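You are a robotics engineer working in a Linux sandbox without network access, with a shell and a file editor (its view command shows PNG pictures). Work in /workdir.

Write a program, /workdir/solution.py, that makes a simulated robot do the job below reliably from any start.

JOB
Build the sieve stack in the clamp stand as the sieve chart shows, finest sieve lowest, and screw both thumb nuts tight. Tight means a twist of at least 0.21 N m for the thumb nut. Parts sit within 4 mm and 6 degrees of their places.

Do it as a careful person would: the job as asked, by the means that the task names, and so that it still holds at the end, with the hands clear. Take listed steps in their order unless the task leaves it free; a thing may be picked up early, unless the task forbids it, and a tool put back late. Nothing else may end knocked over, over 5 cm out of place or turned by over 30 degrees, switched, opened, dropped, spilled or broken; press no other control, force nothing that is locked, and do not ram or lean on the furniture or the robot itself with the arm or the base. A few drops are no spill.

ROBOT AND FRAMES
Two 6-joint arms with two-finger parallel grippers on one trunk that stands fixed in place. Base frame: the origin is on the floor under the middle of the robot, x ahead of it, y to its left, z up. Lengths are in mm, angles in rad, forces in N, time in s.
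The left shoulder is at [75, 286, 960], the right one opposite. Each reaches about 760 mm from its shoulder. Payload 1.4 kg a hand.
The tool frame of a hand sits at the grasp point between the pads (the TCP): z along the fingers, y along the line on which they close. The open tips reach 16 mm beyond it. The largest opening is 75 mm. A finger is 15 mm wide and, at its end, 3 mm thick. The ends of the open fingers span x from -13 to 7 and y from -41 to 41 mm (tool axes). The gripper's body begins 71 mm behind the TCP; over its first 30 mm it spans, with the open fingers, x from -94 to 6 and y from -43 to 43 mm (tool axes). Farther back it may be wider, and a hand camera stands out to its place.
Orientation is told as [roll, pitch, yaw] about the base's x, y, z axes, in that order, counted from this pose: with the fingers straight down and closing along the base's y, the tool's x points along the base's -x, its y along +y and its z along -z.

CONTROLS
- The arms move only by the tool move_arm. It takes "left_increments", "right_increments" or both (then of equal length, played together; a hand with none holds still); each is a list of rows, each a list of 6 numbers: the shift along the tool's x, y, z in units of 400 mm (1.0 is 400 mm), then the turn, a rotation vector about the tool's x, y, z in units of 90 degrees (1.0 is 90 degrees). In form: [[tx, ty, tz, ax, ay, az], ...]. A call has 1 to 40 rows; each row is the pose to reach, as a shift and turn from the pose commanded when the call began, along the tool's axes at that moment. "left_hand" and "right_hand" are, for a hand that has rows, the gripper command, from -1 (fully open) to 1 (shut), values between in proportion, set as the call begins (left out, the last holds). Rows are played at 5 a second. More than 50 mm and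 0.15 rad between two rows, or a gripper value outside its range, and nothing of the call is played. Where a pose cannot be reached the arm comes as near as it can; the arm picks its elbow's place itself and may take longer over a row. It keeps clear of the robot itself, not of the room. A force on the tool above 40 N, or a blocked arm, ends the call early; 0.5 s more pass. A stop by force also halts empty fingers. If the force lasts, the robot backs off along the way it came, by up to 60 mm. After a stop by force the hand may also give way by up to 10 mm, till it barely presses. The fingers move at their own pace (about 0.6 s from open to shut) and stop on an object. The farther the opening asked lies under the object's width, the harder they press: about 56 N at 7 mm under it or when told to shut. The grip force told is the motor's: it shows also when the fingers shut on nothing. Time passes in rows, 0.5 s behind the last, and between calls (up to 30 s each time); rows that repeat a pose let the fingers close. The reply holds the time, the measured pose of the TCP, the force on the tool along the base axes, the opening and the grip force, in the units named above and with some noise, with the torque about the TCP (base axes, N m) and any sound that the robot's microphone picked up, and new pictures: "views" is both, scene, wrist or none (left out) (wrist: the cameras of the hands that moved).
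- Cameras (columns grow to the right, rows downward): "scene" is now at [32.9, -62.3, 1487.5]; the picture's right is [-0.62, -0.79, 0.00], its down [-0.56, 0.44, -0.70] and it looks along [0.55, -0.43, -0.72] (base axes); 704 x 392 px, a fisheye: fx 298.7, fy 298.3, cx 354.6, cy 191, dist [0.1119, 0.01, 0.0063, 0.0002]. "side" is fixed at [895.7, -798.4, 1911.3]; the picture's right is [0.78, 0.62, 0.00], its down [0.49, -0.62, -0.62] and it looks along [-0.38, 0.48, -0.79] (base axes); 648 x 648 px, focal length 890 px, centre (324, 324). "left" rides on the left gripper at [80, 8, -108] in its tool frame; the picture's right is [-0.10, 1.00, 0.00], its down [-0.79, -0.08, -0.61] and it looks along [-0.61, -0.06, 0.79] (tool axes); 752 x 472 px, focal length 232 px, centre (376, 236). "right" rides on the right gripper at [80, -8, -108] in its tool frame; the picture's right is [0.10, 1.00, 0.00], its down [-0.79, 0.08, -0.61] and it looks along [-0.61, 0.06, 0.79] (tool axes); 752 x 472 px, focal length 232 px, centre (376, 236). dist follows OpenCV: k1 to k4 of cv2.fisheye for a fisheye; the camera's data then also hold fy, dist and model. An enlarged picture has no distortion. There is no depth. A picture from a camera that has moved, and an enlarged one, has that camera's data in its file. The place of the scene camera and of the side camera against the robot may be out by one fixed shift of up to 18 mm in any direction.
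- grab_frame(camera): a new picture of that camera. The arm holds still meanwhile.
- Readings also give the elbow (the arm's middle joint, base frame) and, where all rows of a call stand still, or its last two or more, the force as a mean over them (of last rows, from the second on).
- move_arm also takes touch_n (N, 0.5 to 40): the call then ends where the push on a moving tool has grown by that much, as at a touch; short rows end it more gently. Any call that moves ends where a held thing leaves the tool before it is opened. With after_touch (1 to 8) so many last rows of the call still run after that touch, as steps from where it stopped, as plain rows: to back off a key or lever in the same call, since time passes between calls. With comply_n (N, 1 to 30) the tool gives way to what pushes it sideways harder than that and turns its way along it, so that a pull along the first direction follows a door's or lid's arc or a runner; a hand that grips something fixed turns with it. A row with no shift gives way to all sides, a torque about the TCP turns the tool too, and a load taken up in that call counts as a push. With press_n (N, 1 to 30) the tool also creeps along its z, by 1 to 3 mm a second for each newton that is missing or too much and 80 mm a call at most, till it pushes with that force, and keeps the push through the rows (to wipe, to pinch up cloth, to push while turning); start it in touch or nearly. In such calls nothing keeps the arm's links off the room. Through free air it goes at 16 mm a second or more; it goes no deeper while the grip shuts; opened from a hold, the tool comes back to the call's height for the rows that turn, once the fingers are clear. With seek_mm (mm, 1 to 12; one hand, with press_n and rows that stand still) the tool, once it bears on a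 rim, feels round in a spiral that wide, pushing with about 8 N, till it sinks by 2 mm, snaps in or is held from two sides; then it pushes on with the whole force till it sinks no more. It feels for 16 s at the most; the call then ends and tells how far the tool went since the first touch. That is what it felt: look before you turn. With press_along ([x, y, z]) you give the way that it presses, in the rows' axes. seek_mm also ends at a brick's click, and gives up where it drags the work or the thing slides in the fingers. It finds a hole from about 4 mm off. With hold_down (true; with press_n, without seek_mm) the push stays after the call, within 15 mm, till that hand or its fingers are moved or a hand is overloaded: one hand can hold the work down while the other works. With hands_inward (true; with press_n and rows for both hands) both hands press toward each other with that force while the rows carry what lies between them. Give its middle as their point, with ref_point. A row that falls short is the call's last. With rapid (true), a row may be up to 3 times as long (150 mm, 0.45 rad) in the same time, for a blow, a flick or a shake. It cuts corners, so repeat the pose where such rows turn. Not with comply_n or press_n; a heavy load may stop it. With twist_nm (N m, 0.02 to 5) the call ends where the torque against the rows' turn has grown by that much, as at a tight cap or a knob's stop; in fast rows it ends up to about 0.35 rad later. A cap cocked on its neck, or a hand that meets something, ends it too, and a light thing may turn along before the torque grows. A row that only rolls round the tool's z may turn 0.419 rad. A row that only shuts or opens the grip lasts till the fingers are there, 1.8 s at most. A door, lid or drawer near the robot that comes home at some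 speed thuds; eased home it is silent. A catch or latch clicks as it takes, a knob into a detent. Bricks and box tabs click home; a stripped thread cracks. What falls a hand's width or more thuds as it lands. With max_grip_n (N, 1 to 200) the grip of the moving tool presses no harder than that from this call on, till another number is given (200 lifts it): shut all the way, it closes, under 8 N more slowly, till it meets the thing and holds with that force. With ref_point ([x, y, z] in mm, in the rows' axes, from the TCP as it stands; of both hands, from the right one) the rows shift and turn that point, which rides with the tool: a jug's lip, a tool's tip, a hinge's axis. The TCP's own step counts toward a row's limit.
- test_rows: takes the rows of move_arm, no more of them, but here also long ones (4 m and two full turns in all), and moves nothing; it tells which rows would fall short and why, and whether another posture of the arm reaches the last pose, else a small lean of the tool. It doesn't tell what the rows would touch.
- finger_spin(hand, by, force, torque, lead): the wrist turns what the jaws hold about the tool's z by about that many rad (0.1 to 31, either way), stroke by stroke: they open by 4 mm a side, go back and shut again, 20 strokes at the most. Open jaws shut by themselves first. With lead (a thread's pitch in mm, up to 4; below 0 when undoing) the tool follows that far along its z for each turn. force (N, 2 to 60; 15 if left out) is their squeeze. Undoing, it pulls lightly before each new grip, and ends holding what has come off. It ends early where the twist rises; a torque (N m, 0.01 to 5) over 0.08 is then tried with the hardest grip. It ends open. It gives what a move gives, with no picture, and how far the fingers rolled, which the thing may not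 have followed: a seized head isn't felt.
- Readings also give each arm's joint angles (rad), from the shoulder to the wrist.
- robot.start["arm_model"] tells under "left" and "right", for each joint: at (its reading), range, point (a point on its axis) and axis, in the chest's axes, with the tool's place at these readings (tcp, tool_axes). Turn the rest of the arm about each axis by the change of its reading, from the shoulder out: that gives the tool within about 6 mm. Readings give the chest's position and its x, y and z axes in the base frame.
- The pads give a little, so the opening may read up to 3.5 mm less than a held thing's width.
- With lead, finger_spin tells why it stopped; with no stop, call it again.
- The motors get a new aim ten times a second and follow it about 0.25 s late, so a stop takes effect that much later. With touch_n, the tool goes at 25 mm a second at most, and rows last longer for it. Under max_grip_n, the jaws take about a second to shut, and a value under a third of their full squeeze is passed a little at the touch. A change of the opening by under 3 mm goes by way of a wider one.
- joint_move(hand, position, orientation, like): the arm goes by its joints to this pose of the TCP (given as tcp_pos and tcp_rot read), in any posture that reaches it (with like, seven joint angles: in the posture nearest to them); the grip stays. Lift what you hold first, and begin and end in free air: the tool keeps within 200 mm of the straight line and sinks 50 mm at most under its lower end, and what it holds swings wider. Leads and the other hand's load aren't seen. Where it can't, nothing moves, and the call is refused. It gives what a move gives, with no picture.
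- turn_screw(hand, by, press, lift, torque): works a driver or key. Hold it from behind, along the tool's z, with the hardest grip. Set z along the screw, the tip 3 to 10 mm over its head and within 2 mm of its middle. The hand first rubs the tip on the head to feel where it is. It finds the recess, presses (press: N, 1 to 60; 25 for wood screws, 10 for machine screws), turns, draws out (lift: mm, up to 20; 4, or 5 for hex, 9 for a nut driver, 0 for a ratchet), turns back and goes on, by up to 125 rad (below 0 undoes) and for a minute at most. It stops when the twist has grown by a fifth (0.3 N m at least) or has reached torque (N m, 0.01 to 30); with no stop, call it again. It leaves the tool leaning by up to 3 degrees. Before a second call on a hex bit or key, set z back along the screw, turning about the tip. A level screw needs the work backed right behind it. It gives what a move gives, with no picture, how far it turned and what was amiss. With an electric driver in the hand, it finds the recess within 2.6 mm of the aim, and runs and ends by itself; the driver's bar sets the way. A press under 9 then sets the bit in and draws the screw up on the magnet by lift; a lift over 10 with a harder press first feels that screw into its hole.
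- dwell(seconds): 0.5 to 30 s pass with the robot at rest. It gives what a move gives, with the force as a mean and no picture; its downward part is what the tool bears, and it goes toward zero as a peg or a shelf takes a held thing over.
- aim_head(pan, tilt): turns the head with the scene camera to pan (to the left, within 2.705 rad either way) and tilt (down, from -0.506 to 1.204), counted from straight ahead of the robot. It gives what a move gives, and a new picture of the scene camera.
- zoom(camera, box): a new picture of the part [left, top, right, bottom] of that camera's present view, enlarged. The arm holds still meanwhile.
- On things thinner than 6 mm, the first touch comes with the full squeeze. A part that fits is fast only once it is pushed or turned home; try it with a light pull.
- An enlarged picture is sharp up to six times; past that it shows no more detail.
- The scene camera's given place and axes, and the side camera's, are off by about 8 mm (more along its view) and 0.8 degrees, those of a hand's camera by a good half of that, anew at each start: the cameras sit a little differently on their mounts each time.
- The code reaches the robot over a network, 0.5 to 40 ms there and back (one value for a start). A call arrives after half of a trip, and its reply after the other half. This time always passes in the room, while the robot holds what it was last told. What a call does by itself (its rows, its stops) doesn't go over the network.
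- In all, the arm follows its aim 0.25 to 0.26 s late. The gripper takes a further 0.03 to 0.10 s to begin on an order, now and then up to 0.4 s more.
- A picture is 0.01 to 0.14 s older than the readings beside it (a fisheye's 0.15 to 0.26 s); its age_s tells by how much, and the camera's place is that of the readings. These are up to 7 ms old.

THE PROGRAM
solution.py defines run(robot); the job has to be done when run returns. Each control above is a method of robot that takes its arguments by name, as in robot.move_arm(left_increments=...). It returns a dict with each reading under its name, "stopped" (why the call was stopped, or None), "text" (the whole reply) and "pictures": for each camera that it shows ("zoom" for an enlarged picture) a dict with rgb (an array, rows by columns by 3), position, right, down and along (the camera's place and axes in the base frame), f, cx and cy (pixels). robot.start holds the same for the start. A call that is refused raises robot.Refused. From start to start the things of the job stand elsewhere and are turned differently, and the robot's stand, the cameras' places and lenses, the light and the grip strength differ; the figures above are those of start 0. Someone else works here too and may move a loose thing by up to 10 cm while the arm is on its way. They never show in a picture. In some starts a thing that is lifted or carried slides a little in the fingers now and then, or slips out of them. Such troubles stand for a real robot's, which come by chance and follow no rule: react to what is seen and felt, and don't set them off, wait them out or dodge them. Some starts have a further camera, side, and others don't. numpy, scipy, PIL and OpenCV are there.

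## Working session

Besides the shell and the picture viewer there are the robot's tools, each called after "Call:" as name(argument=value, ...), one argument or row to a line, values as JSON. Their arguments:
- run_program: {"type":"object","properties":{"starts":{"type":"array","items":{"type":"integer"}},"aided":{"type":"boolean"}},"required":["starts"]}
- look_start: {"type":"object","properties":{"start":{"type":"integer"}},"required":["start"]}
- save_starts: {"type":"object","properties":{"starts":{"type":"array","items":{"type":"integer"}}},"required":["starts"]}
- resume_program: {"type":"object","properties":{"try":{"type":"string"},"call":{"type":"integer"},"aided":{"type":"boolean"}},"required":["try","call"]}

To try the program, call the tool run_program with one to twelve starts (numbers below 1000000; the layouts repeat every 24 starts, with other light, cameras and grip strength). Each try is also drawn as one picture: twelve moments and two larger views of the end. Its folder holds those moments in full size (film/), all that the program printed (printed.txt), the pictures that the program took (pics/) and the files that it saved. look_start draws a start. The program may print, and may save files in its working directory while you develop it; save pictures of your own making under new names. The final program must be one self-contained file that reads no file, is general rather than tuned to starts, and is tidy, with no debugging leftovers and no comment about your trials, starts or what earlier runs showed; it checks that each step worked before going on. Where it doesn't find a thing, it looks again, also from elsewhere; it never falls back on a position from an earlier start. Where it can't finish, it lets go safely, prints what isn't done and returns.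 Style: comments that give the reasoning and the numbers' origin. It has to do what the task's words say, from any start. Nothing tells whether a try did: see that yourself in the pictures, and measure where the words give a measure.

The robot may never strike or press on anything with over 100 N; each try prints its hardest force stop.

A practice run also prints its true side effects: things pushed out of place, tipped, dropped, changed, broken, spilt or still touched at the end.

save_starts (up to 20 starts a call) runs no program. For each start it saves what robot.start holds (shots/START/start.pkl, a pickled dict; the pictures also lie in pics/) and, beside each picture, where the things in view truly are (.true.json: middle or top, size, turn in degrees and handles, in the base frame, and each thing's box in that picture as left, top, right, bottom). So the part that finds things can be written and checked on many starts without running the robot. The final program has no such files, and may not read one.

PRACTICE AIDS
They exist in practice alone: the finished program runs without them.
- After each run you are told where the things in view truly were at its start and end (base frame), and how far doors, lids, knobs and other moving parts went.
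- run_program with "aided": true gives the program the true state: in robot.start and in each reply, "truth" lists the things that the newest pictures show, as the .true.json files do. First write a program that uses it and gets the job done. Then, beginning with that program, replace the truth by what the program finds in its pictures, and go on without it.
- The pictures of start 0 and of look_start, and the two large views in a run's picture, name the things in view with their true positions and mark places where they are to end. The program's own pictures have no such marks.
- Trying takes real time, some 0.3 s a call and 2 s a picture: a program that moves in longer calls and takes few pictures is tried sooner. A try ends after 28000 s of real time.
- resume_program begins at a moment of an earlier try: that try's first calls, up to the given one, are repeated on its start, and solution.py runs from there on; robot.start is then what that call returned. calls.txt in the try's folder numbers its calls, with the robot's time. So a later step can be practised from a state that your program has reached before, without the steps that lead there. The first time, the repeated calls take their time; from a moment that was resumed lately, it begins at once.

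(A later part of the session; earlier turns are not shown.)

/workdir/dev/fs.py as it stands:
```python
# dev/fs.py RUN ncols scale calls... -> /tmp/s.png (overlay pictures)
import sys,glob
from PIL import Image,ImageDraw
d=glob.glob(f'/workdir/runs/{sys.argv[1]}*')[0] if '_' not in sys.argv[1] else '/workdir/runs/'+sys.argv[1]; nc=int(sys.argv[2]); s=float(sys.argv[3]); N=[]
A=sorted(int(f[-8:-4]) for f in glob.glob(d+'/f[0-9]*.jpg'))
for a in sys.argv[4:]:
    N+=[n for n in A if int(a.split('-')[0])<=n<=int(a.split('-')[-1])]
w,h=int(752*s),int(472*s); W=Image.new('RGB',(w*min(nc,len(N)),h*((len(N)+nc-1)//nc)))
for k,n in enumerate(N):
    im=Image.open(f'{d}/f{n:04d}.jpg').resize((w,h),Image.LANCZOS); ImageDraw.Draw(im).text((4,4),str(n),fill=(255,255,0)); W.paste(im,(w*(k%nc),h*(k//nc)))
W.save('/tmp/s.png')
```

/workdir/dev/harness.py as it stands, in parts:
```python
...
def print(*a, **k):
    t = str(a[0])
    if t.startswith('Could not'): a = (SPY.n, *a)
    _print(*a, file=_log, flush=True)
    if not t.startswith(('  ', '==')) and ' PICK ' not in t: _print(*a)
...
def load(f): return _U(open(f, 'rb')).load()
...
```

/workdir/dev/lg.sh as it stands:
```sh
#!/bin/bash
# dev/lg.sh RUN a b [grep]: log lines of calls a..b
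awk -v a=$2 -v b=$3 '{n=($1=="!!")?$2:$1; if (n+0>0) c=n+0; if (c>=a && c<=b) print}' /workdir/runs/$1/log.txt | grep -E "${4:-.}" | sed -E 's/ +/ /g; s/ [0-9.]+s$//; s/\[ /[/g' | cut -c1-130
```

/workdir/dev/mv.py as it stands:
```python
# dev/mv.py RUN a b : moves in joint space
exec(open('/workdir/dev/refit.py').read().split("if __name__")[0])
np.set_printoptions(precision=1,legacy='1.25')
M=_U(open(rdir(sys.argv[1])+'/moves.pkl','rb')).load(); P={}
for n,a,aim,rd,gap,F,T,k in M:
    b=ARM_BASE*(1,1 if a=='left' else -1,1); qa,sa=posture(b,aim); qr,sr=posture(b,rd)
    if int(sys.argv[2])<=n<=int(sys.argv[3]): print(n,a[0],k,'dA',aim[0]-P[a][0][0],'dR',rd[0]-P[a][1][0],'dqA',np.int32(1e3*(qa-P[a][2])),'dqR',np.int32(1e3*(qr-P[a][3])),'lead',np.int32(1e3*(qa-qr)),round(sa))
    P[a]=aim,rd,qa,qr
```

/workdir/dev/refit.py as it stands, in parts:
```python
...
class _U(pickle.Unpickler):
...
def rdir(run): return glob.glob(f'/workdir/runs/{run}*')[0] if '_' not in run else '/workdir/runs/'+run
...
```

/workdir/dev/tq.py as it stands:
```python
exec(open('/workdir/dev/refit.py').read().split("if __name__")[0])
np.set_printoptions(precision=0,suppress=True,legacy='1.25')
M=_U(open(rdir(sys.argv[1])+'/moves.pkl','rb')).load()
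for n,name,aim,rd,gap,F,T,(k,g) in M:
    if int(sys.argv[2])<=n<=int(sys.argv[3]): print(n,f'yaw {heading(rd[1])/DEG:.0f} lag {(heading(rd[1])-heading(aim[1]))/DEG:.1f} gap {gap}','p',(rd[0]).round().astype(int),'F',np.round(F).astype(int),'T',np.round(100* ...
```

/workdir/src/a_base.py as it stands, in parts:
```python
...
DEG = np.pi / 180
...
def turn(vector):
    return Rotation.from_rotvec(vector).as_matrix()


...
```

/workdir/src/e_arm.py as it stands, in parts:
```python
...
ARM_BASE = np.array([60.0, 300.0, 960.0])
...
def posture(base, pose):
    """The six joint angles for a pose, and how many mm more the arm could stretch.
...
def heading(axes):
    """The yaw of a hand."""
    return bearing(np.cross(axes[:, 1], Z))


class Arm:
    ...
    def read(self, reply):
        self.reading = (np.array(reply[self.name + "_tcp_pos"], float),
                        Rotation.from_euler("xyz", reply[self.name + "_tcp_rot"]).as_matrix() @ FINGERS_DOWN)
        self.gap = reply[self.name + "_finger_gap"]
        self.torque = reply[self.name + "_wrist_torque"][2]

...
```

```bash
cd /workdir && export OMP_NUM_THREADS=1 OPENBLAS_NUM_THREADS=1; cat > /tmp/f.py <<'E'
exec(open('/workdir/dev/refit.py').read().split("if __name__")[0])
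import re
for run in sys.argv[1:]:
    M=_U(open(rdir(run)+'/moves.pkl','rb')).load(); L=open(rdir(run)+'/log.txt').read()
    R=[int(x) for x in re.findall(r'(\d+) rehearsed',L)]+[9999]
    for a,b in list(zip(R,R[1:]))[1:]:
        def f(m):
            y=heading(m[3][1]); v=turn(-Z*y)@m[5]; return y/DEG,*v
        free=np.array([f(m) for m in M if a-12<=m[0]<=a]); firm=np.array([f(m) for m in M if a<m[0]<b and m[7][1]>45 and m[5][2]>6])
        if len(firm)<14: continue
        print(run[-3:],[m[1] for m in M if m[0]>a][0][0],' | '.join('%d: %.0f,%.0f,%.0f>%.0f,%.0f,%.0f'%(*r,*firm[abs(firm[:,0]-r[0])<12][:,1:].mean(0)) for r in free[1:]))
E
python3 /tmp/f.py 040_start{144,145,146,147,148,152,153,154,160,163,166} 2>/dev/null; grep -h "firm True" runs/040*/log.txt | awk '{n=NF; s=""; for(i=(n-9>4?n-9:4);i<=n-3;i++) s=s" "$i; print n-7, s}'
```

```text
144 l 4: 3,-3,-0>3,-3,10 | -14: 4,-3,1>5,-3,11 | -32: 3,0,-1>5,-1,11 | -51: -4,-1,-0>2,-1,12 | -70: -3,-2,-1>0,-1,12 | -88: -2,-5,-1>-0,-2,12
144 r 76: -2,-4,0>2,-3,10 | 50: 0,-2,-0>4,-3,11 | 24: 3,-1,-0>5,-1,11 | -2: -1,-1,-2>3,-0,11 | -29: -2,-3,-0>3,-1,11 | -56: 2,-4,-2>4,0,12
145 l 18: 1,-4,1>2,-2,11 | -4: 2,-3,0>4,-3,11 | -26: 3,-1,-0>6,-1,10 | -49: -3,-1,-1>1,-1,12 | -71: -2,-3,-0>1,-1,13 | -94: -1,-4,-1>2,-1,12
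145 l 7: 0,-4,0>1,-1,10 | -17: 1,-2,0>4,-3,10 | -41: 3,-1,1>4,-1,11 | -66: -2,-2,-0>2,-1,12 | -90: -1,-3,0>1,-1,12 | -115: 1,-4,0>2,-1,12
146 l 12: 2,-4,1>3,-2,10 | -7: 4,-2,1>4,-2,11 | -28: 5,-0,1>3,-1,11 | -48: -3,-2,-1>-2,-0,13 | -69: -3,-3,-1>-1,-1,13 | -89: -2,-6,-2>-0,-1,12
146 r 79: 0,-4,0>4,-3,8 | 54: 2,-3,0>6,-3,7 | 28: 3,-1,0>4,-1,9 | 2: -3,-1,-1>2,-0,8 | -22: -2,-4,-0>3,1,6 | -48: 0,-0,0>nan,nan,nan
146 r 76: -0,-4,0>2,-4,11 | 51: 1,-3,-1>3,-3,12 | 25: 2,0,-0>4,-2,13 | 0: -3,-1,-0>1,-0,13 | -25: -1,-2,0>2,-1,13 | -50: 1,-4,-1>4,-0,13
147 l 42: -1,-3,1>1,-2,11 | 14: 0,-4,-0>-0,-2,12 | -12: 2,-1,1>3,-2,11 | -38: -1,-1,-0>1,-2,11 | -64: -1,-2,-1>3,-2,11 | -89: 1,-2,-1>3,-1,12
147 l 29: -0,-3,0>1,-2,10 | 4: 2,-2,-1>3,-3,11 | -21: 2,-2,-0>4,-1,11 | -47: -2,-2,-0>3,-1,10 | -73: -1,-3,-0>3,-1,10 | -98: 1,-4,0>4,-1,11
148 l 32: -1,-4,1>1,-2,11 | 8: 2,-2,-0>3,-2,11 | -15: 3,-1,0>3,-1,11 | -38: -3,-1,-0>-1,0,13 | -62: -2,-4,-0>-1,-1,13 | -85: -0,-4,-1>-1,-2,13
148 r 77: 1,-5,1>1,-2,11 | 55: 1,-1,0>3,-2,11 | 31: 4,-1,0>4,-1,10 | 7: -2,-1,1>1,-1,12 | -16: -1,-2,-0>-1,-3,12 | -39: 0,-1,2>-1,-3,11
152 l 15: 1,-4,-0>2,-2,11 | -6: 3,-2,0>4,-2,11 | -27: 2,-1,0>5,-1,11 | -49: -2,-0,-0>2,-1,11 | -70: -2,-2,-1>1,-0,12 | -92: -1,-4,-1>1,-0,12
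152 l 3: 2,-4,1>1,-3,11 | -18: 1,-2,0>4,-2,11 | -40: 4,-1,0>4,-1,12 | -63: -2,-1,-1>-3,-1,14 | -85: -2,-3,0>-2,-2,13 | -108: -0,-4,-1>-1,-3,12
153 l 14: 2,-3,1>2,-2,10 | -5: 3,-3,-1>4,-2,11 | -26: 3,-1,-1>4,-1,11 | -46: -1,-0,0>0,-0,13 | -67: -3,-3,-0>-1,-1,12 | -87: -1,-5,-1>1,-1,12
153 r 78: 0,-4,0>1,-1,10 | 54: 1,-3,1>4,-3,11 | 27: 2,-0,-1>4,-1,11 | 2: -2,-2,-1>0,-1,13 | -23: -1,-3,-0>1,-1,12 | -50: 2,-3,-0>3,1,12
154 l 32: 0,-4,0>1,-2,11 | 9: 2,-3,0>3,-2,11 | -14: 3,-1,-0>2,-1,12 | -37: -4,-1,-0>-0,0,13 | -61: -3,-3,-2>1,-0,13 | -84: -0,-4,-0>1,-1,12
154 r 80: 1,-5,1>3,-3,11 | 58: 2,-2,0>4,-3,12 | 33: 4,-2,-0>4,-2,12 | 10: -2,-1,-0>1,-1,13 | -13: -2,-2,-1>2,-1,12 | -37: 2,-5,-2>4,0,12
160 l 22: 0,-4,-0>2,-2,10 | 1: 2,-3,0>3,-2,11 | -21: 3,-1,-1>3,-1,12 | -44: -3,-0,0>-2,-1,14 | -66: -2,-2,-1>-2,-1,13 | -89: -1,-4,-2>-1,-2,12
160 r 81: -1,-4,0>2,-2,10 | 55: 1,-3,2>4,-2,11 | 28: 2,-2,1>4,-1,12 | 2: -2,-1,-1>2,-0,11 | -24: -1,-3,-2>0,-0,12 | -51: 2,-4,-1>1,-1,13
163 l 12: 1,-4,1>3,-2,10 | -10: 4,-2,1>5,-3,11 | -33: 3,-1,-0>5,-1,11 | -55: -3,-1,0>-0,-0,13 | -77: -2,-3,-1>-0,-1,13 | -100: -0,-4,-1>1,-1,11
163 r 75: -0,-4,0>2,-2,10 | 49: 1,-1,-0>3,-2,12 | 22: 2,-1,0>4,-1,11 | -4: -2,-2,-0>2,-1,11 | -31: -0,-3,-0>1,-1,12 | -57: 1,-3,0>3,-1,11
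166 r 63: 2,-3,0>3,-2,11 | 44: 3,-1,0>4,-1,11 | 23: 3,1,-0>4,-0,10 | 2: -3,-1,-1>0,-0,13 | -18: -1,-2,0>0,-1,12 | -37: -0,-5,-1>1,-1,12
166 r 73: -1,-4,0>1,-2,11 | 48: 2,-2,1>3,-3,11 | 22: 2,-1,1>4,-2,11 | -3: -2,-1,-1>3,-1,11 | -29: -1,-3,0>2,-1,11 | -55: 2,-4,-1>3,-0,11
15  17 20 20 17 21 51 46
19  16 16 21 21 20 62 46
5  8 22 25 31 60 56
4  3 -0 20 65 50
15  19 25 38 12 33 54 52
4  -5 6 31 61 51
4  2 5 21 55 53
3  5 5 64 32
9  14 13 21 20 21 45 41
10  22 19 19 18 23 49 46
4  -6 -2 20 58 58
17  22 19 23 25 23 46 40
11  17 21 20 21 19 57 49
5  -3 8 22 23 50 42
7  -2 19 21 17 37 36 32
7  8 16 22 2 22 29 16
12  16 14 17 11 34 70 55
4  -0 1 19 50 43
8  17 21 23 21 20 27 1
22  23 20 18 14 28 43 49
13  20 19 18 26 42 53 52
4  -1 -5 33 74 37
```

```bash
cd /workdir && export OMP_NUM_THREADS=1 OPENBLAS_NUM_THREADS=1; dev/lg.sh 040_start148 547 622 ' h |!!' | cut -c1-100; python3 dev/tq.py 040_start148 555 576;  dev/lg.sh 040_start148 606 622 | cut -c1-80; dev/lg.sh 040_start147 641 680 ' h |!!' | cut -c1-100;  python3 dev/tq.py 040_start147 642 656
```

```text
 551 h 7.10 [0.9 -0.1 -0.8] nut ([518, -49, 1021], 147) st ([517, 9], -89, 0)
 556 h 6.85 [0. -1. -0.1] nut ([518, -50, 1021], 40) st ([518, 8], -90, 0)
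 563 h 6.33 [2. -1.2 -1.1] nut ([525, -53, 1021], -72) st ([522, 5], -87, 0)
 572 h 5.94 [1.7 -0.7 0.5] nut ([533, -56, 1020], 168) st ([526, 2], -83, 0)
 577 h 5.54 [1.2 0.2 -1.5] nut ([533, -56, 1020], 54) st ([526, 2], -84, 0)
 582 h 5.21 [0. -0.2 1.8] nut ([533, -56, 1020], -52) st ([527, 2], -84, 0)
 587 h 4.84 [-0.5 -0.1 0. ] nut ([533, -56, 1019], -161) st ([527, 2], -84, 0)
 594 h 4.40 [0.9 0.2 0.8] nut ([540, -58, 1019], 73) st ([530, -1], -81, 0)
 599 h 4.01 [1.1 0.1 0.2] nut ([540, -58, 1018], -41) st ([530, -1], -81, 0)
 608 h 3.55 [1. 0.4 -3.3] nut ([546, -62, 1018], -156) st ([534, -5], -78, 0)
555 yaw 83 lag 0.6 gap 45.9 p [ 530  -52 1013] F [4 0 1] T [1 2 2]
557 yaw 82 lag 0.1 gap 26.8 p [ 531  -52 1014] F [0 0 0] T [ 4 -3  8]
558 yaw -40 lag -0.0 gap 26.8 p [ 533  -60 1018] F [ 0 -4  0] T [-7 -4  4]
559 yaw -40 lag -0.2 gap 45.7 p [ 530  -61 1018] F [-3 -4  0] T [-3 -2  3]
560 yaw 83 lag 0.5 gap 45.7 p [ 531  -53 1013] F [ 3 -1  0] T [-1  1  3]
562 yaw 83 lag 0.7 gap 45.7 p [ 534  -55 1014] F [3 0 1] T [5 4 5]
564 yaw 82 lag 0.0 gap 27.6 p [ 536  -55 1014] F [-1  0 -1] T [ 7 -4  5]
565 yaw -40 lag 0.2 gap 27.2 p [ 538  -63 1016] F [ 2 -2  1] T [-10  10   6]
566 yaw -40 lag 0.1 gap 46.2 p [ 537  -64 1015] F [1 1 1] T [ 0 -1  0]
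567 yaw 82 lag -0.1 gap 46.2 p [ 537  -57 1011] F [2 0 1] T [-5  3 -3]
569 yaw 83 lag 0.8 gap 46.2 p [ 541  -58 1014] F [4 0 1] T [4 3 1]
571 yaw 83 lag 0.7 gap 46.2 p [ 543  -58 1012] F [4 1 0] T [-1  3  0]
573 yaw 82 lag -0.0 gap 27.5 p [ 545  -58 1013] F [-2  1 -1] T [  5 -11   4]
574 yaw -40 lag 0.4 gap 26.8 p [ 545  -65 1015] F [2 4 1] T [-8 13  5]
575 yaw -40 lag 0.1 gap 45.8 p [ 545  -66 1017] F [-3 -4 -1] T [-4 -1 -1]
576 yaw 83 lag 0.7 gap 45.8 p [ 544  -59 1014] F [4 0 1] T [ 2  4 -1]
 606 ASM r10 s0.68 d [1.4 0.2 0.8] a [0.1 -0.1 0.3] top [-0.4 -0.7]
 606 NUT r2.5 s0.77 d [0.1 1.7 0.1] a [0.1 -0. 0. ]
 608 ASM r10 s0.69 d [-0. -0.3 -0.5] a [0. 0. 0.] top [-0.5 -0.9]
 608 NUT r2.5 s0.77 d [0.1 1.5 -0.1] a [0.1 0. 0. ]
 608 h 3.55 [1. 0.4 -3.3] nut ([546, -62, 1018], -156) st ([534, -5], -78, 0)
 613 ASM r10 s0.26 d [-10.3 -1.2 -0.9] a [-0. -0.8 -0.1] top [-0.5 -1.1]
 613 ASM r26 s0.68 d [-13.6 1. -1. ] a [-0.3 -3.8 -0.2] top [-0.5 -0.8]
 613 NUT r2.5 s0.77 d [-0.2 0.8 -0.3] a [0. 0. -0.]
 615 ASM r10 s0.62 d [6.4 -6.4 -3.2] a [0.1 2. -0.2] top [-0.4 -0.6]
 615 NUT r2.5 s0.76 d [0.2 1.6 0.3] a [0. 0. 0.]
 617 ASM r10 s0.64 d [4.4 -0.6 2.4] a [0.1 0.7 0. ] top [-0.5 -0.5]
 617 NUT r2.5 s0.86 d [0.5 1.8 -0.1] a [0. 0. 0.]
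 619 ASM r10 s0.69 d [2.2 1.9 -0.2] a [0.1 1.1 0.1] top [-0.4 -0.7]
 619 NUT r2.5 s0.80 d [0.1 1.5 -0. ] a [0.1 0. 0. ]
622 Could not run the right nut down: the fingers do not come to rest around the
 645 h 7.12 [1.7 0.9 0.4] nut ([476, 118, 1021], 41) st ([477, 60], -90, 0)
 654 h 6.77 [1.2 0.7 -0.8] nut ([484, 121, 1021], -59) st ([481, 63], -92, 0)
 663 h 6.30 [1.3 0.2 -0.4] nut ([489, 122, 1021], -179) st ([484, 64], -95, 0)
 668 h 5.90 [1.2 2. -0.4] nut ([489, 123, 1020], 62) st ([486, 65], -93, 0)
 675 h 5.50 [1.1 0.3 0.2] nut ([492, 123, 1020], -58) st ([487, 65], -94, 0)
 680 h 5.19 [1.5 0.6 1. ] nut ([493, 124, 1019], -180) st ([488, 66], -94, 0)
642 yaw 42 lag 0.4 gap 45.9 p [ 479  120 1017] F [ 1 -4  1] T [3 1 1]
644 yaw 42 lag 0.5 gap 45.9 p [ 480  123 1017] F [ 2 -4 -1] T [ 5 -2  2]
646 yaw 42 lag 0.1 gap 27.2 p [ 481  122 1020] F [0 0 1] T [1 1 0]
647 yaw -90 lag -0.2 gap 26.6 p [ 481  126 1024] F [-1 -5 -2] T [-1 10  3]
648 yaw -90 lag -0.1 gap 46.0 p [ 479  128 1024] F [-3 -2  0] T [ 1 -1 -2]
649 yaw 42 lag 0.5 gap 46.0 p [ 480  126 1017] F [ 1 -3  0] T [4 0 6]
651 yaw 42 lag 0.5 gap 46.0 p [ 484  125 1016] F [ 2 -3  1] T [3 2 1]
653 yaw 42 lag 0.4 gap 46.0 p [ 488  126 1017] F [ 1 -3  0] T [ 4 -5  1]
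655 yaw 42 lag 0.2 gap 27.0 p [ 489  125 1021] F [-2  3  0] T [ 5 -4  2]
656 yaw -90 lag -0.0 gap 26.9 p [ 488  130 1026] F [ 3 -1  2] T [13 14  4]
```

```bash
cd /workdir && export OMP_NUM_THREADS=1 OPENBLAS_NUM_THREADS=1; python3 dev/tq.py 040_start148 607 622; dev/lg.sh 040_start148 622 670 ' h |survey' | cut -c1-100; python3 dev/fs.py 040_start148 3 0.55 547 608 613-619
```

```text
607 yaw 83 lag 0.7 gap 46.3 p [ 558  -65 1013] F [-2  0  0] T [-3  6  5]
609 yaw 83 lag 0.4 gap 27.4 p [ 559  -64 1016] F [-5  0  0] T [ 6 -6  6]
610 yaw -39 lag 1.0 gap 26.8 p [ 559  -70 1010] F [-2  1  0] T [15 -3  3]
611 yaw -40 lag 0.3 gap 45.7 p [ 558  -72 1011] F [1 2 1] T [5 5 2]
612 yaw 84 lag 1.5 gap 45.7 p [ 567  -62 1027] F [0 1 4] T [-1 11 -2]
614 yaw 83 lag 1.1 gap 45.9 p [ 539  -64 1004] F [4 0 2] T [-1  3  3]
616 yaw 82 lag -0.4 gap 46.0 p [542 -72 995] F [ 6  1 -2] T [-5 19  1]
618 yaw 83 lag 0.7 gap 45.7 p [ 553  -66 1016] F [ 0  0 -1] T [-1  4  3]
620 yaw 83 lag 0.7 gap 45.7 p [ 554  -66 1017] F [ 1 -1  0] T [1 3 4]
621 yaw 57 lag 0.8 gap 45.7 p [ 557  -64 1011] F [2 1 0] T [-3  0  2]
622 yaw 57 lag -0.4 gap 45.7 p [ 500 -124 1011] F [4 2 0] T [ 0 -1 -3]
 641 survey 0 of 0 bench 794.6 [541.3 3.6 794.6]
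 665 h 3.44 [0.7 -0.4 0.9] nut ([547, -62, 1018], 165) st ([534, -6], -78, 0)
```

View /tmp/s.png

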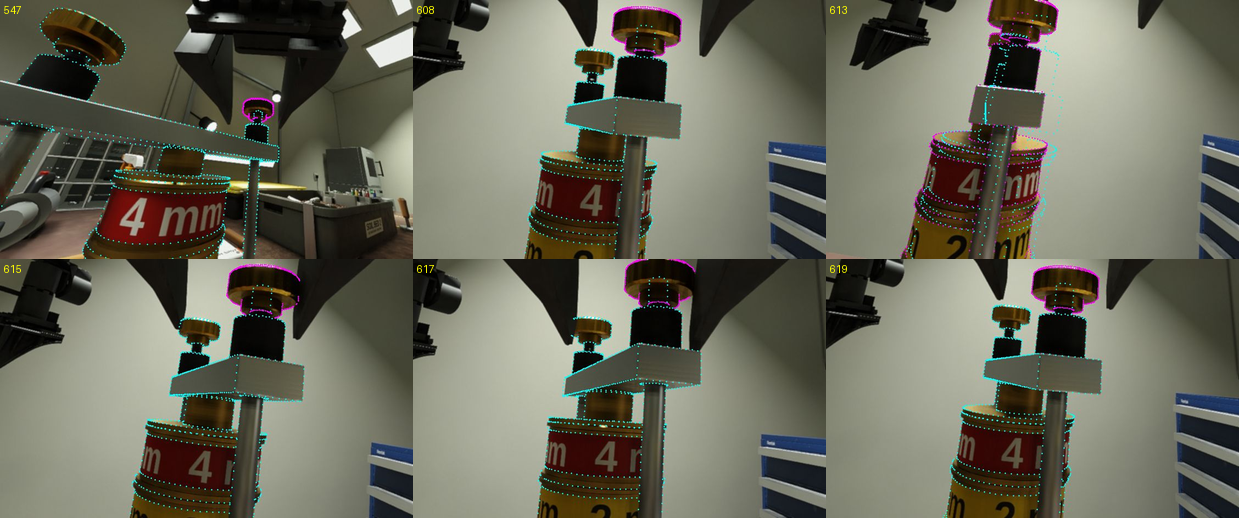

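```bash
cd /workdir && export OMP_NUM_THREADS=1 OPENBLAS_NUM_THREADS=1; dev/lg.sh 040_start156 440 522 'PICK|miss|low|BAR r6|Could|held' | cut -c1-105; python3 dev/mv.py 040_start156 474 487 | cut -c1-110;  dev/lg.sh 040_start166 950 976 '!!|survey|rehe|Could| h '; python3 dev/tq.py 040_start166 968 975; python3 dev/fs.py 040_start156 3 0.55 483-489 503-522
```

```text
 445 miss [0.6 1.4 52.9] lean 0.3 gap 23.4 true [1. -1. 51.] tilt 1 yaw 90.0 stand [615.0, 10.0] -90.0 0
 447 miss [0.2 -0.5 47.1] lean 0.2 gap 23.4 true [0. -2. 46.] tilt 0 yaw 90.0 stand [615.0, 10.0] -90.0 0
 451 lowered [0.3 1.6 38. ] cmd [1.1 -0.3 -2. ]
 452 miss [1.3 -0.4 43.3] lean 2.9 gap 23.4 true [1. -2. 42.] tilt 3 yaw 90.0 stand [615.0, 10.0] -90.0 0
 454 miss [1.1 1.7 48.9] lean 1.9 gap 23.4 true [1. -0.3 47. ] tilt 2 yaw 90.0 stand [615.0, 10.0] -90.0 
 456 miss [-0.5 2. 47.9] lean 0.2 gap 23.4 true [-0. 0.7 47. ] tilt 0 yaw 90.0 stand [615.0, 10.0] -90.0 
 458 miss [-0.3 1.7 46.7] lean 0.3 gap 23.4 true [-0. 0.7 45. ] tilt 0 yaw 90.0 stand [615.0, 10.0] -90.0
 460 miss [-0.2 1.6 43.5] lean 0.5 gap 23.4 true [-0. -0.3 42. ] tilt 0 yaw 90.0 stand [615.0, 10.0] -90.
 463 miss [0.7 0. 45.1] lean 0.1 gap 23.4 true [1. -1.3 44. ] tilt 0 yaw 90.0 stand [615.0, 10.0] -90.0 0
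 466 lowered [0.6 0.1 37.9] cmd [1. 0.1 -1.5]
 467 miss [1.4 -0.1 43.8] lean 1.9 gap 23.4 true [1. -1.3 43. ] tilt 2 yaw 90.0 stand [615.0, 10.0] -90.0
 469 miss [1.1 -3.6 47. ] lean 0.7 gap 23.4 true [1. -4.7 46. ] tilt 1 yaw 90.0 stand [615.0, 10.0] -90.0
 472 miss [2.8 -1.8 44.1] lean 0.3 gap 23.4 true [2. -3.7 43. ] tilt 1 yaw 89.0 stand [615.0, 10.0] -90.0
 476 miss [0.6 0.8 46.6] lean 0.6 gap 23.4 true [1. -0.7 45. ] tilt 0 yaw 90.0 stand [615.0, 10.0] -90.0 
 484 lowered [0.4 -0.2 13.7] cmd [0.4 0.7 -3.1]
 485 miss [0.5 0.5 18.6] lean 2.2 gap 23.4 true [0. -0.7 18. ] tilt 2 yaw 90.0 stand [615.0, 10.0] -90.0 
 489 BAR r6 s0.24 d [2.4 1.5 6.6] a [0.4 1.2 -0.8]
489 Could not fit the bar: the bar does not sit on its seat.
 505 BAR r6 s0.26 d [0.1 -0.9 0.1] a [0.1 -0.2 -0. ]
 516 BAR r6 s0.30 d [-1.9 0.5 4.5] a [-0.1 1. -0. ]
522 Could not fit the bar: the bar is not to be seen.
474 r (2, 55.4) dA [ 0.9 -0.2  3.9] dR [-0.6  0.3  1.9] dqA [  0  -9   5  -2 -11   2] dqR [  0  -1   3 -18  -1
475 r (2, 55.3) dA [-0.7 -0.2 -5.9] dR [ 0.3 -0.1 -3.8] dqA [  0   6   2  10  10 -20] dqR [  0   1   4   9   1
477 r (2, 55.1) dA [ 0.1 -0.7 -6.3] dR [ 0.5 -1.1 -5.9] dqA [ -1  10   9 -28   1  21] dqR [-2 10  0 -4  3 11] 
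478 r (2, 55.4) dA [ 1.7  1.4 -3.9] dR [-1.4  1.7 -5.5] dqA [  2   2  14 -19 -17   2] dqR [  3   0  24 -33  -3
479 r (2, 54.6) dA [-0.7 -1.2 -6. ] dR [ 0.4 -1.  -5. ] dqA [ -2   7   9 -18  14 -18] dqR [ -2   7  12 -34   2
480 r (2, 54.8) dA [ 1.9  0.8 -4.5] dR [ 0.   0.8 -6.3] dqA [  1   5   8 -13 -13  -3] dqR [  1   6  12 -16  -2
481 r (2, 55.9) dA [-1.4 -0.8 -4.6] dR [ 0.6 -0.4 -2. ] dqA [ -1   5   7 -12  11  -1] dqR [  0  -1   3  13   2
482 r (2, 55.5) dA [ 1.1  0.1 -5.9] dR [ 0.3  0.3 -4.3] dqA [  0   8   8 -20 -10  20] dqR [  0   8   5 -21  -3
483 r (2, 55.2) dA [-2.6 -0.4 -6.8] dR [-0.2 -0.6 -1. ] dqA [  0   8   9 -17  15   2] dqR [ -1   3  13 -51   2
484 r (2, 55.1) dA [1.6 0.2 8. ] dR [0.  0.  1.5] dqA [  0 -11   0 -11  -7  -9] dqR [ 0 -1  0 -6  0  3] lead [
486 r (1, 0.1) dA [0. 0. 0.] dR [ 0.  -0.1 -0.3] dqA [0 0 0 0 0 0] dqR [ 0  1 -3  5  2 -3] lead [ 1  3  4 -2 -
487 r (5, 0.1) dA [-0.6 -0.2 39.4] dR [ 0.6  1.  33.6] dqA [  0 -44 -78 127   2  -1] dqR [  1 -31 -73 100  -1 
 962 survey 0 of 0 bench 773.7 [557.5 -132.4 773.8]
974 Could not screw the right nut tight: the right arm falls short.
968 yaw 41 lag 0.4 gap 45.5 p [ 545 -191 1010] F [-2 -1  0] T [ 1 -6  1]
969 yaw 41 lag -0.4 gap 45.5 p [ 545 -190 1013] F [-2  0 -1] T [-3 -5 -2]
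971 yaw 86 lag -0.5 gap 45.7 p [ 580 -191 1015] F [-1  1  1] T [1 0 4]
972 yaw 86 lag -0.3 gap 45.7 p [ 578 -191 1014] F [-1  1  1] T [1 0 0]
973 yaw 41 lag 0.7 gap 45.8 p [ 545 -189 1014] F [3 0 0] T [3 2 4]
974 yaw 41 lag -0.7 gap 45.8 p [ 486 -249 1011] F [2 0 0] T [ 1  0 -3]
975 yaw -57 lag 0.4 gap 45.8 p [ 171 -446 1000] F [ 0  1 -2] T [ 1 -4  1]
```

View /tmp/s.png

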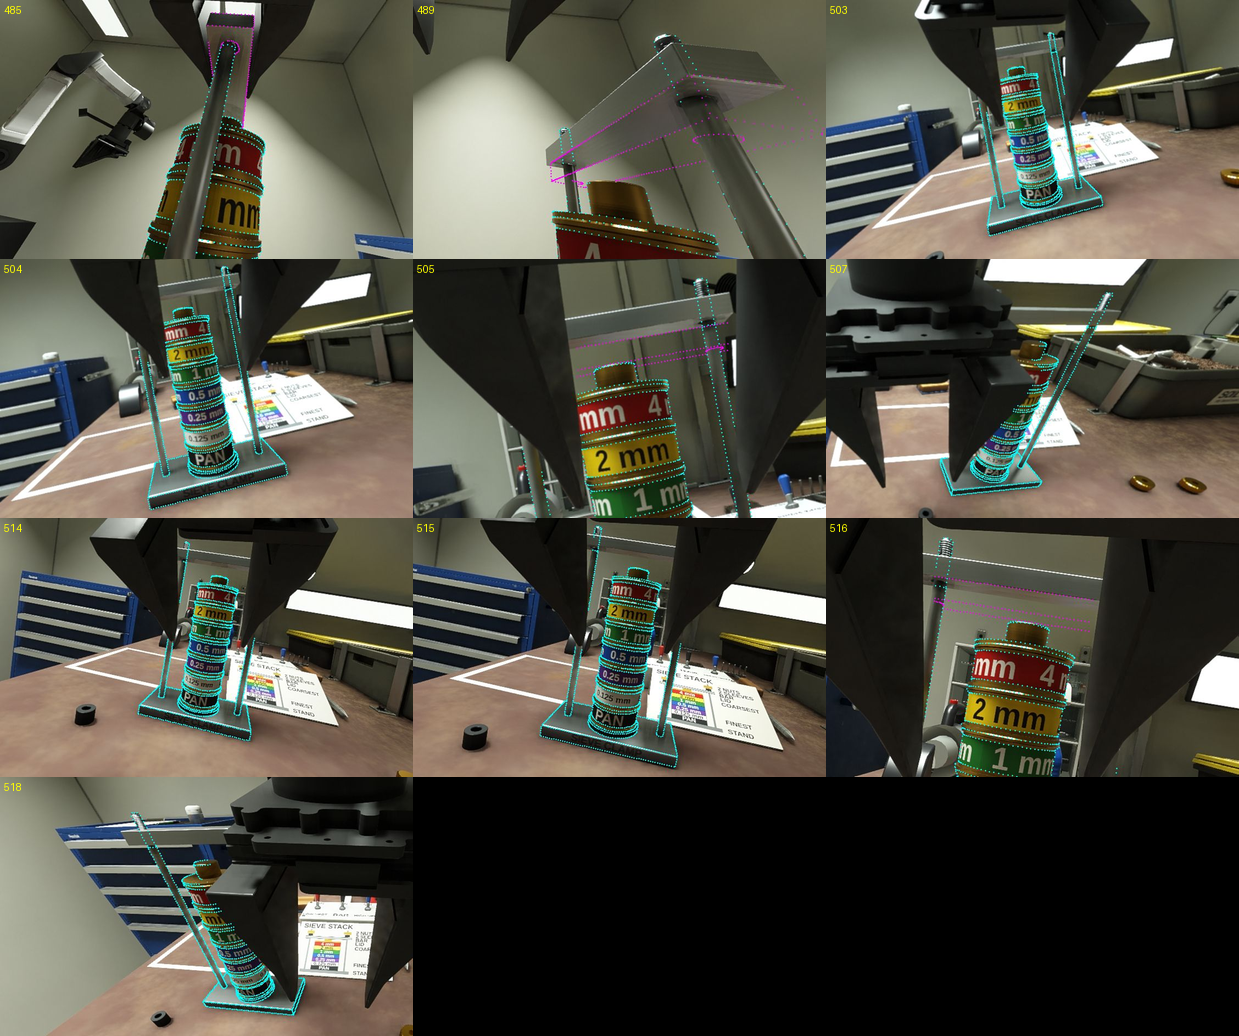

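```bash
cd /workdir && export OMP_NUM_THREADS=1 OPENBLAS_NUM_THREADS=1; cat > /tmp/j.py <<'E'
exec(open('/workdir/dev/refit.py').read().split("if __name__")[0])
import re
np.set_printoptions(precision=2,suppress=True,legacy='1.25')
def show(run,calls):
    M=_U(open(rdir(run)+'/moves.pkl','rb')).load()
    for m in M:
        if m[0] in calls:
            b=ARM_BASE*(1,1 if m[1]=='left' else -1,1); q,s=posture(b,m[2]); print(run[-3:],m[0],m[1][0],round(heading(m[2][1])/DEG),q,round(s),'read',posture(b,m[3])[0][2:])
show('040_start166',[969,971]); show('040_start148',[555,607,612,614,616]); show('040_start147',[644,648]); show('040_start144',range(660,670)); show('040_start146',range(895,904))
E
python3 /tmp/j.py; dev/lg.sh 040_start166 958 972 'ASM'|cut -c1-70; dev/lg.sh 040_start144 660 671 |cut -c1-90; dev/lg.sh 040_start146 890 904|cut -c1-70;  dev/lg.sh 040_start153 744 751|cut -c1-70;  dev/lg.sh 040_start154 947 952|cut -c1-70; dev/lg.sh 040_start166 372 380 | cut -c1-70
```

```text
166 969 r 41 [ 0.02  0.2   1.97 -0.21  0.68 -0.17] 181 read [ 1.96 -0.21  0.68 -0.16]
166 971 r 86 [-0.09  1.07  0.44  1.54  1.35 -1.65] 3 read [ 0.44  1.53  1.35 -1.61]
148 555 r 82 [ 0.23  0.58  1.3   0.49  1.07 -0.71] 70 read [ 1.3   0.5   1.09 -0.72]
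148 607 r 82 [ 0.19  0.71  1.06  0.65  1.1  -0.78] 43 read [ 1.06  0.68  1.11 -0.79]
148 612 r 82 [ 0.19  0.72  1.06  0.64  1.1  -0.78] 43 read [ 1.06  0.59  1.14 -0.79]
148 614 r 82 [ 0.2   0.59  1.33  0.49  1.09 -0.76] 75 read [ 1.32  0.47  1.11 -0.79]
148 616 r 82 [ 0.19  0.62  1.26  0.55  1.1  -0.78] 65 read [ 1.26  0.56  1.09 -0.78]
147 644 l 42 [-0.72  0.47  1.39  0.93  1.22 -1.2 ] 83 read [ 1.38  0.96  1.24 -1.23]
147 648 l -90 [-0.05  0.58  1.23  1.21 -1.31  1.37] 61 read [ 1.23  1.21 -1.32  1.38]
144 661 r 66 [ 0.19  0.47  1.55 -0.02  0.92 -0.35] 107 read [ 1.55 -0.01  0.93 -0.36]
144 663 r 66 [ 0.19  0.47  1.55 -0.02  0.92 -0.35] 107 read [ 1.55 -0.02  0.92 -0.35]
144 664 r -41 [ 0.68  0.83  0.84  0.93 -1.24  1.01] 23 read [ 0.83  0.9  -1.23  1.  ]
144 665 r -41 [ 0.68  0.83  0.84  0.93 -1.24  1.01] 23 read [ 0.83  0.92 -1.23  1.01]
144 666 r 66 [ 0.19  0.47  1.55 -0.02  0.92 -0.35] 107 read [ 1.56 -0.02  0.93 -0.36]
144 669 r 66 [ 0.19  0.47  1.55 -0.02  0.92 -0.35] 107 read [ 1.56 -0.02  0.93 -0.35]
146 895 r -39 [ 0.61  0.56  1.34  0.61 -1.13  0.85] 76 read [ 1.34  0.54 -1.18  0.84]
146 896 r -47 [ 0.62  0.74  0.98  1.07 -1.16  1.21] 35 read [ 0.98  1.03 -1.23  1.18]
146 897 r -49 [ 0.62  0.73  0.97  1.01 -1.31  1.21] 34 read [ 0.99  1.03 -1.26  1.21]
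146 898 r -49 [ 0.62  0.73  0.97  1.01 -1.31  1.21] 34 read [ 0.98  1.02 -1.3   1.21]
146 899 r 79 [ 0.02  0.57  1.3   0.54  1.2  -0.91] 71 read [ 1.31  0.55  1.21 -0.92]
146 902 r 79 [ 0.02  0.57  1.3   0.54  1.2  -0.91] 71 read [ 1.31  0.54  1.21 -0.91]
146 903 r 42 [ 0.16  0.23  1.94 -0.32  0.54 -0.23] 174 read [ 1.93 -0.3   0.54 -0.24]
 958 ASM r10 s0.58 d [-2.4 0.4 0. ] a [-0.1 0.1 2.1] top [-1.1 -2.7]
 961 ASM r45 s0.66 d [-0.4 -9. 1.8] a [2. -1.8 -5. ] top [-1.1 -2.8]
 962 ASM r10 s0.68 d [-1. -0.1 0. ] a [0. 0. 0.1] top [-1.1 -2.7]
 965 ASM r25 s0.59 d [-13.7 5. -6.5] a [0.7 4.4 1.6] top [-1.4 -2.4]
 967 ASM r8 s0.63 d [-0.6 -1.5 -0.8] a [-0.2 1.2 -0.1] top [-1.7 -2. ]
 970 ASM r10 s0.66 d [-0.4 0. 0.7] a [-0.1 0.1 0.1] top [-1.5 -1.8]
 660 ASM r10 s0.62 d [-2.8 1.6 0.2] a [-0.1 0.1 -2.7] top [-0.7 -0.3]
 660 NUT r2.5 s0.79 d [1. 0.5 -0.3] a [0.1 0. -0. ]
 662 ASM r10 s0.65 d [-0.1 -0.3 -0. ] a [0.1 -0.1 -0.2] top [-0.7 -0.3]
 662 NUT r2.5 s0.77 d [0.9 0.6 -0.2] a [0.1 0. 0. ]
 662 h 5.02 [0.5 0.1 -0.4] nut ([565, -77, 1020], 87) st ([556, -135], -99, 0)
 667 ASM r10 s0.34 d [-5.2 4.8 -0.1] a [0.1 0.1 -1.9] top [-0.3 -0.5]
 667 ASM r26 s0.37 d [-4.7 23.9 -9.5] a [-4.2 2.1 -4.8] top [-0.8 -0.2]
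 668 ASM r10 s0.32 d [-4.7 4.2 -0.1] a [0.2 0. -1.9] top [-0.9 -0.6]
 668 ASM r26 s0.40 d [-5.3 20.9 -9.5] a [-4.3 2.4 -4.6] top [-0.9 -0.4]
671 Could not screw the left nut tight: the right hand's camera does not find the stand.
 898 firm False 0 3 7 10 -3 0 13 9 11 9 15 13 13 12 8 9 8 9 11 14 6 11
 900 ASM r10 s0.40 d [2.7 -1.1 -0.5] a [0.4 0.1 -1.5] top [-0.4 -1.4]
 900 ASM r26 s0.40 d [2.8 -0.7 -0.5] a [0.3 0.1 -1.5] top [-0.4 -1.4]
 901 ASM r10 s0.39 d [2.4 -0.8 -0.3] a [0.4 0.1 -1.2] top [-0.2 -1.4]
 901 ASM r26 s0.39 d [2.4 -0.8 -0.3] a [0.4 0.1 -1.3] top [-0.2 -1.4]
904 Could not screw the right nut tight: the right hand's camera does 
 748 ASM r10 s0.57 d [-3.2 2.4 -0.1] a [0.1 0. -1.4] top [-2.7 -1.2]
 748 NUT r2.5 s0.00 d [0. 0. 0.] a [0. 0. 0.]
751 Could not screw the left nut tight: the nut is not to be seen on i
 947 firm False -5 9 11 8 19 -1 18 19 16 14 13 12 16 13 14 12 21 10 -0
 949 ASM r10 s0.48 d [6. -5.8 -0.2] a [-0.2 0. 0.6] top [-1.4 0.6]
 949 ASM r26 s0.47 d [6.9 -5.9 -0.1] a [0.4 0.1 -5.3] top [-2.2 0.7]
 949 NUT r2.5 s0.21 d [0.4 0.3 -1. ] a [0. 0. -0.]
952 Could not screw the right nut tight: the nut is not to be seen on 
 374 lowered [0.4 -0.3 1.6] cmd [-0.9 1.3 0.8]
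 375 ASM r7 s0.62 d [-0.7 -0.5 -2.4] a [0.3 0.3 0.1] top [-0.9 -1.8]
 375 BAR r3 s0.77 d [-0.1 -0.1 -0.8] a [0.8 0.1 -0.1]
 375 miss [-1.1 1. 8.3] lean 0.6 gap 23.0 true [0. 1. 9.] tilt 0 yaw 9
 379 ASM r12 s0.38 d [1.5 -13.1 4.4] a [-0.2 0.1 1.2] top [-1.2 -1.7]
 379 ASM r30 s0.37 d [1. -11.3 4.6] a [-1.1 -0.6 1.9] top [-1.2 -1.8]
 380 ASM r12 s0.44 d [-3.7 -3.5 3. ] a [-0.2 0. 0.3] top [-0.9 -1.7]
 380 ASM r30 s0.37 d [-5.5 1.8 3.4] a [-0.6 -0.7 4. ] top [-0.6 -1.5]
380 Could not fit the bar: the left hand's camera does not find the st
```

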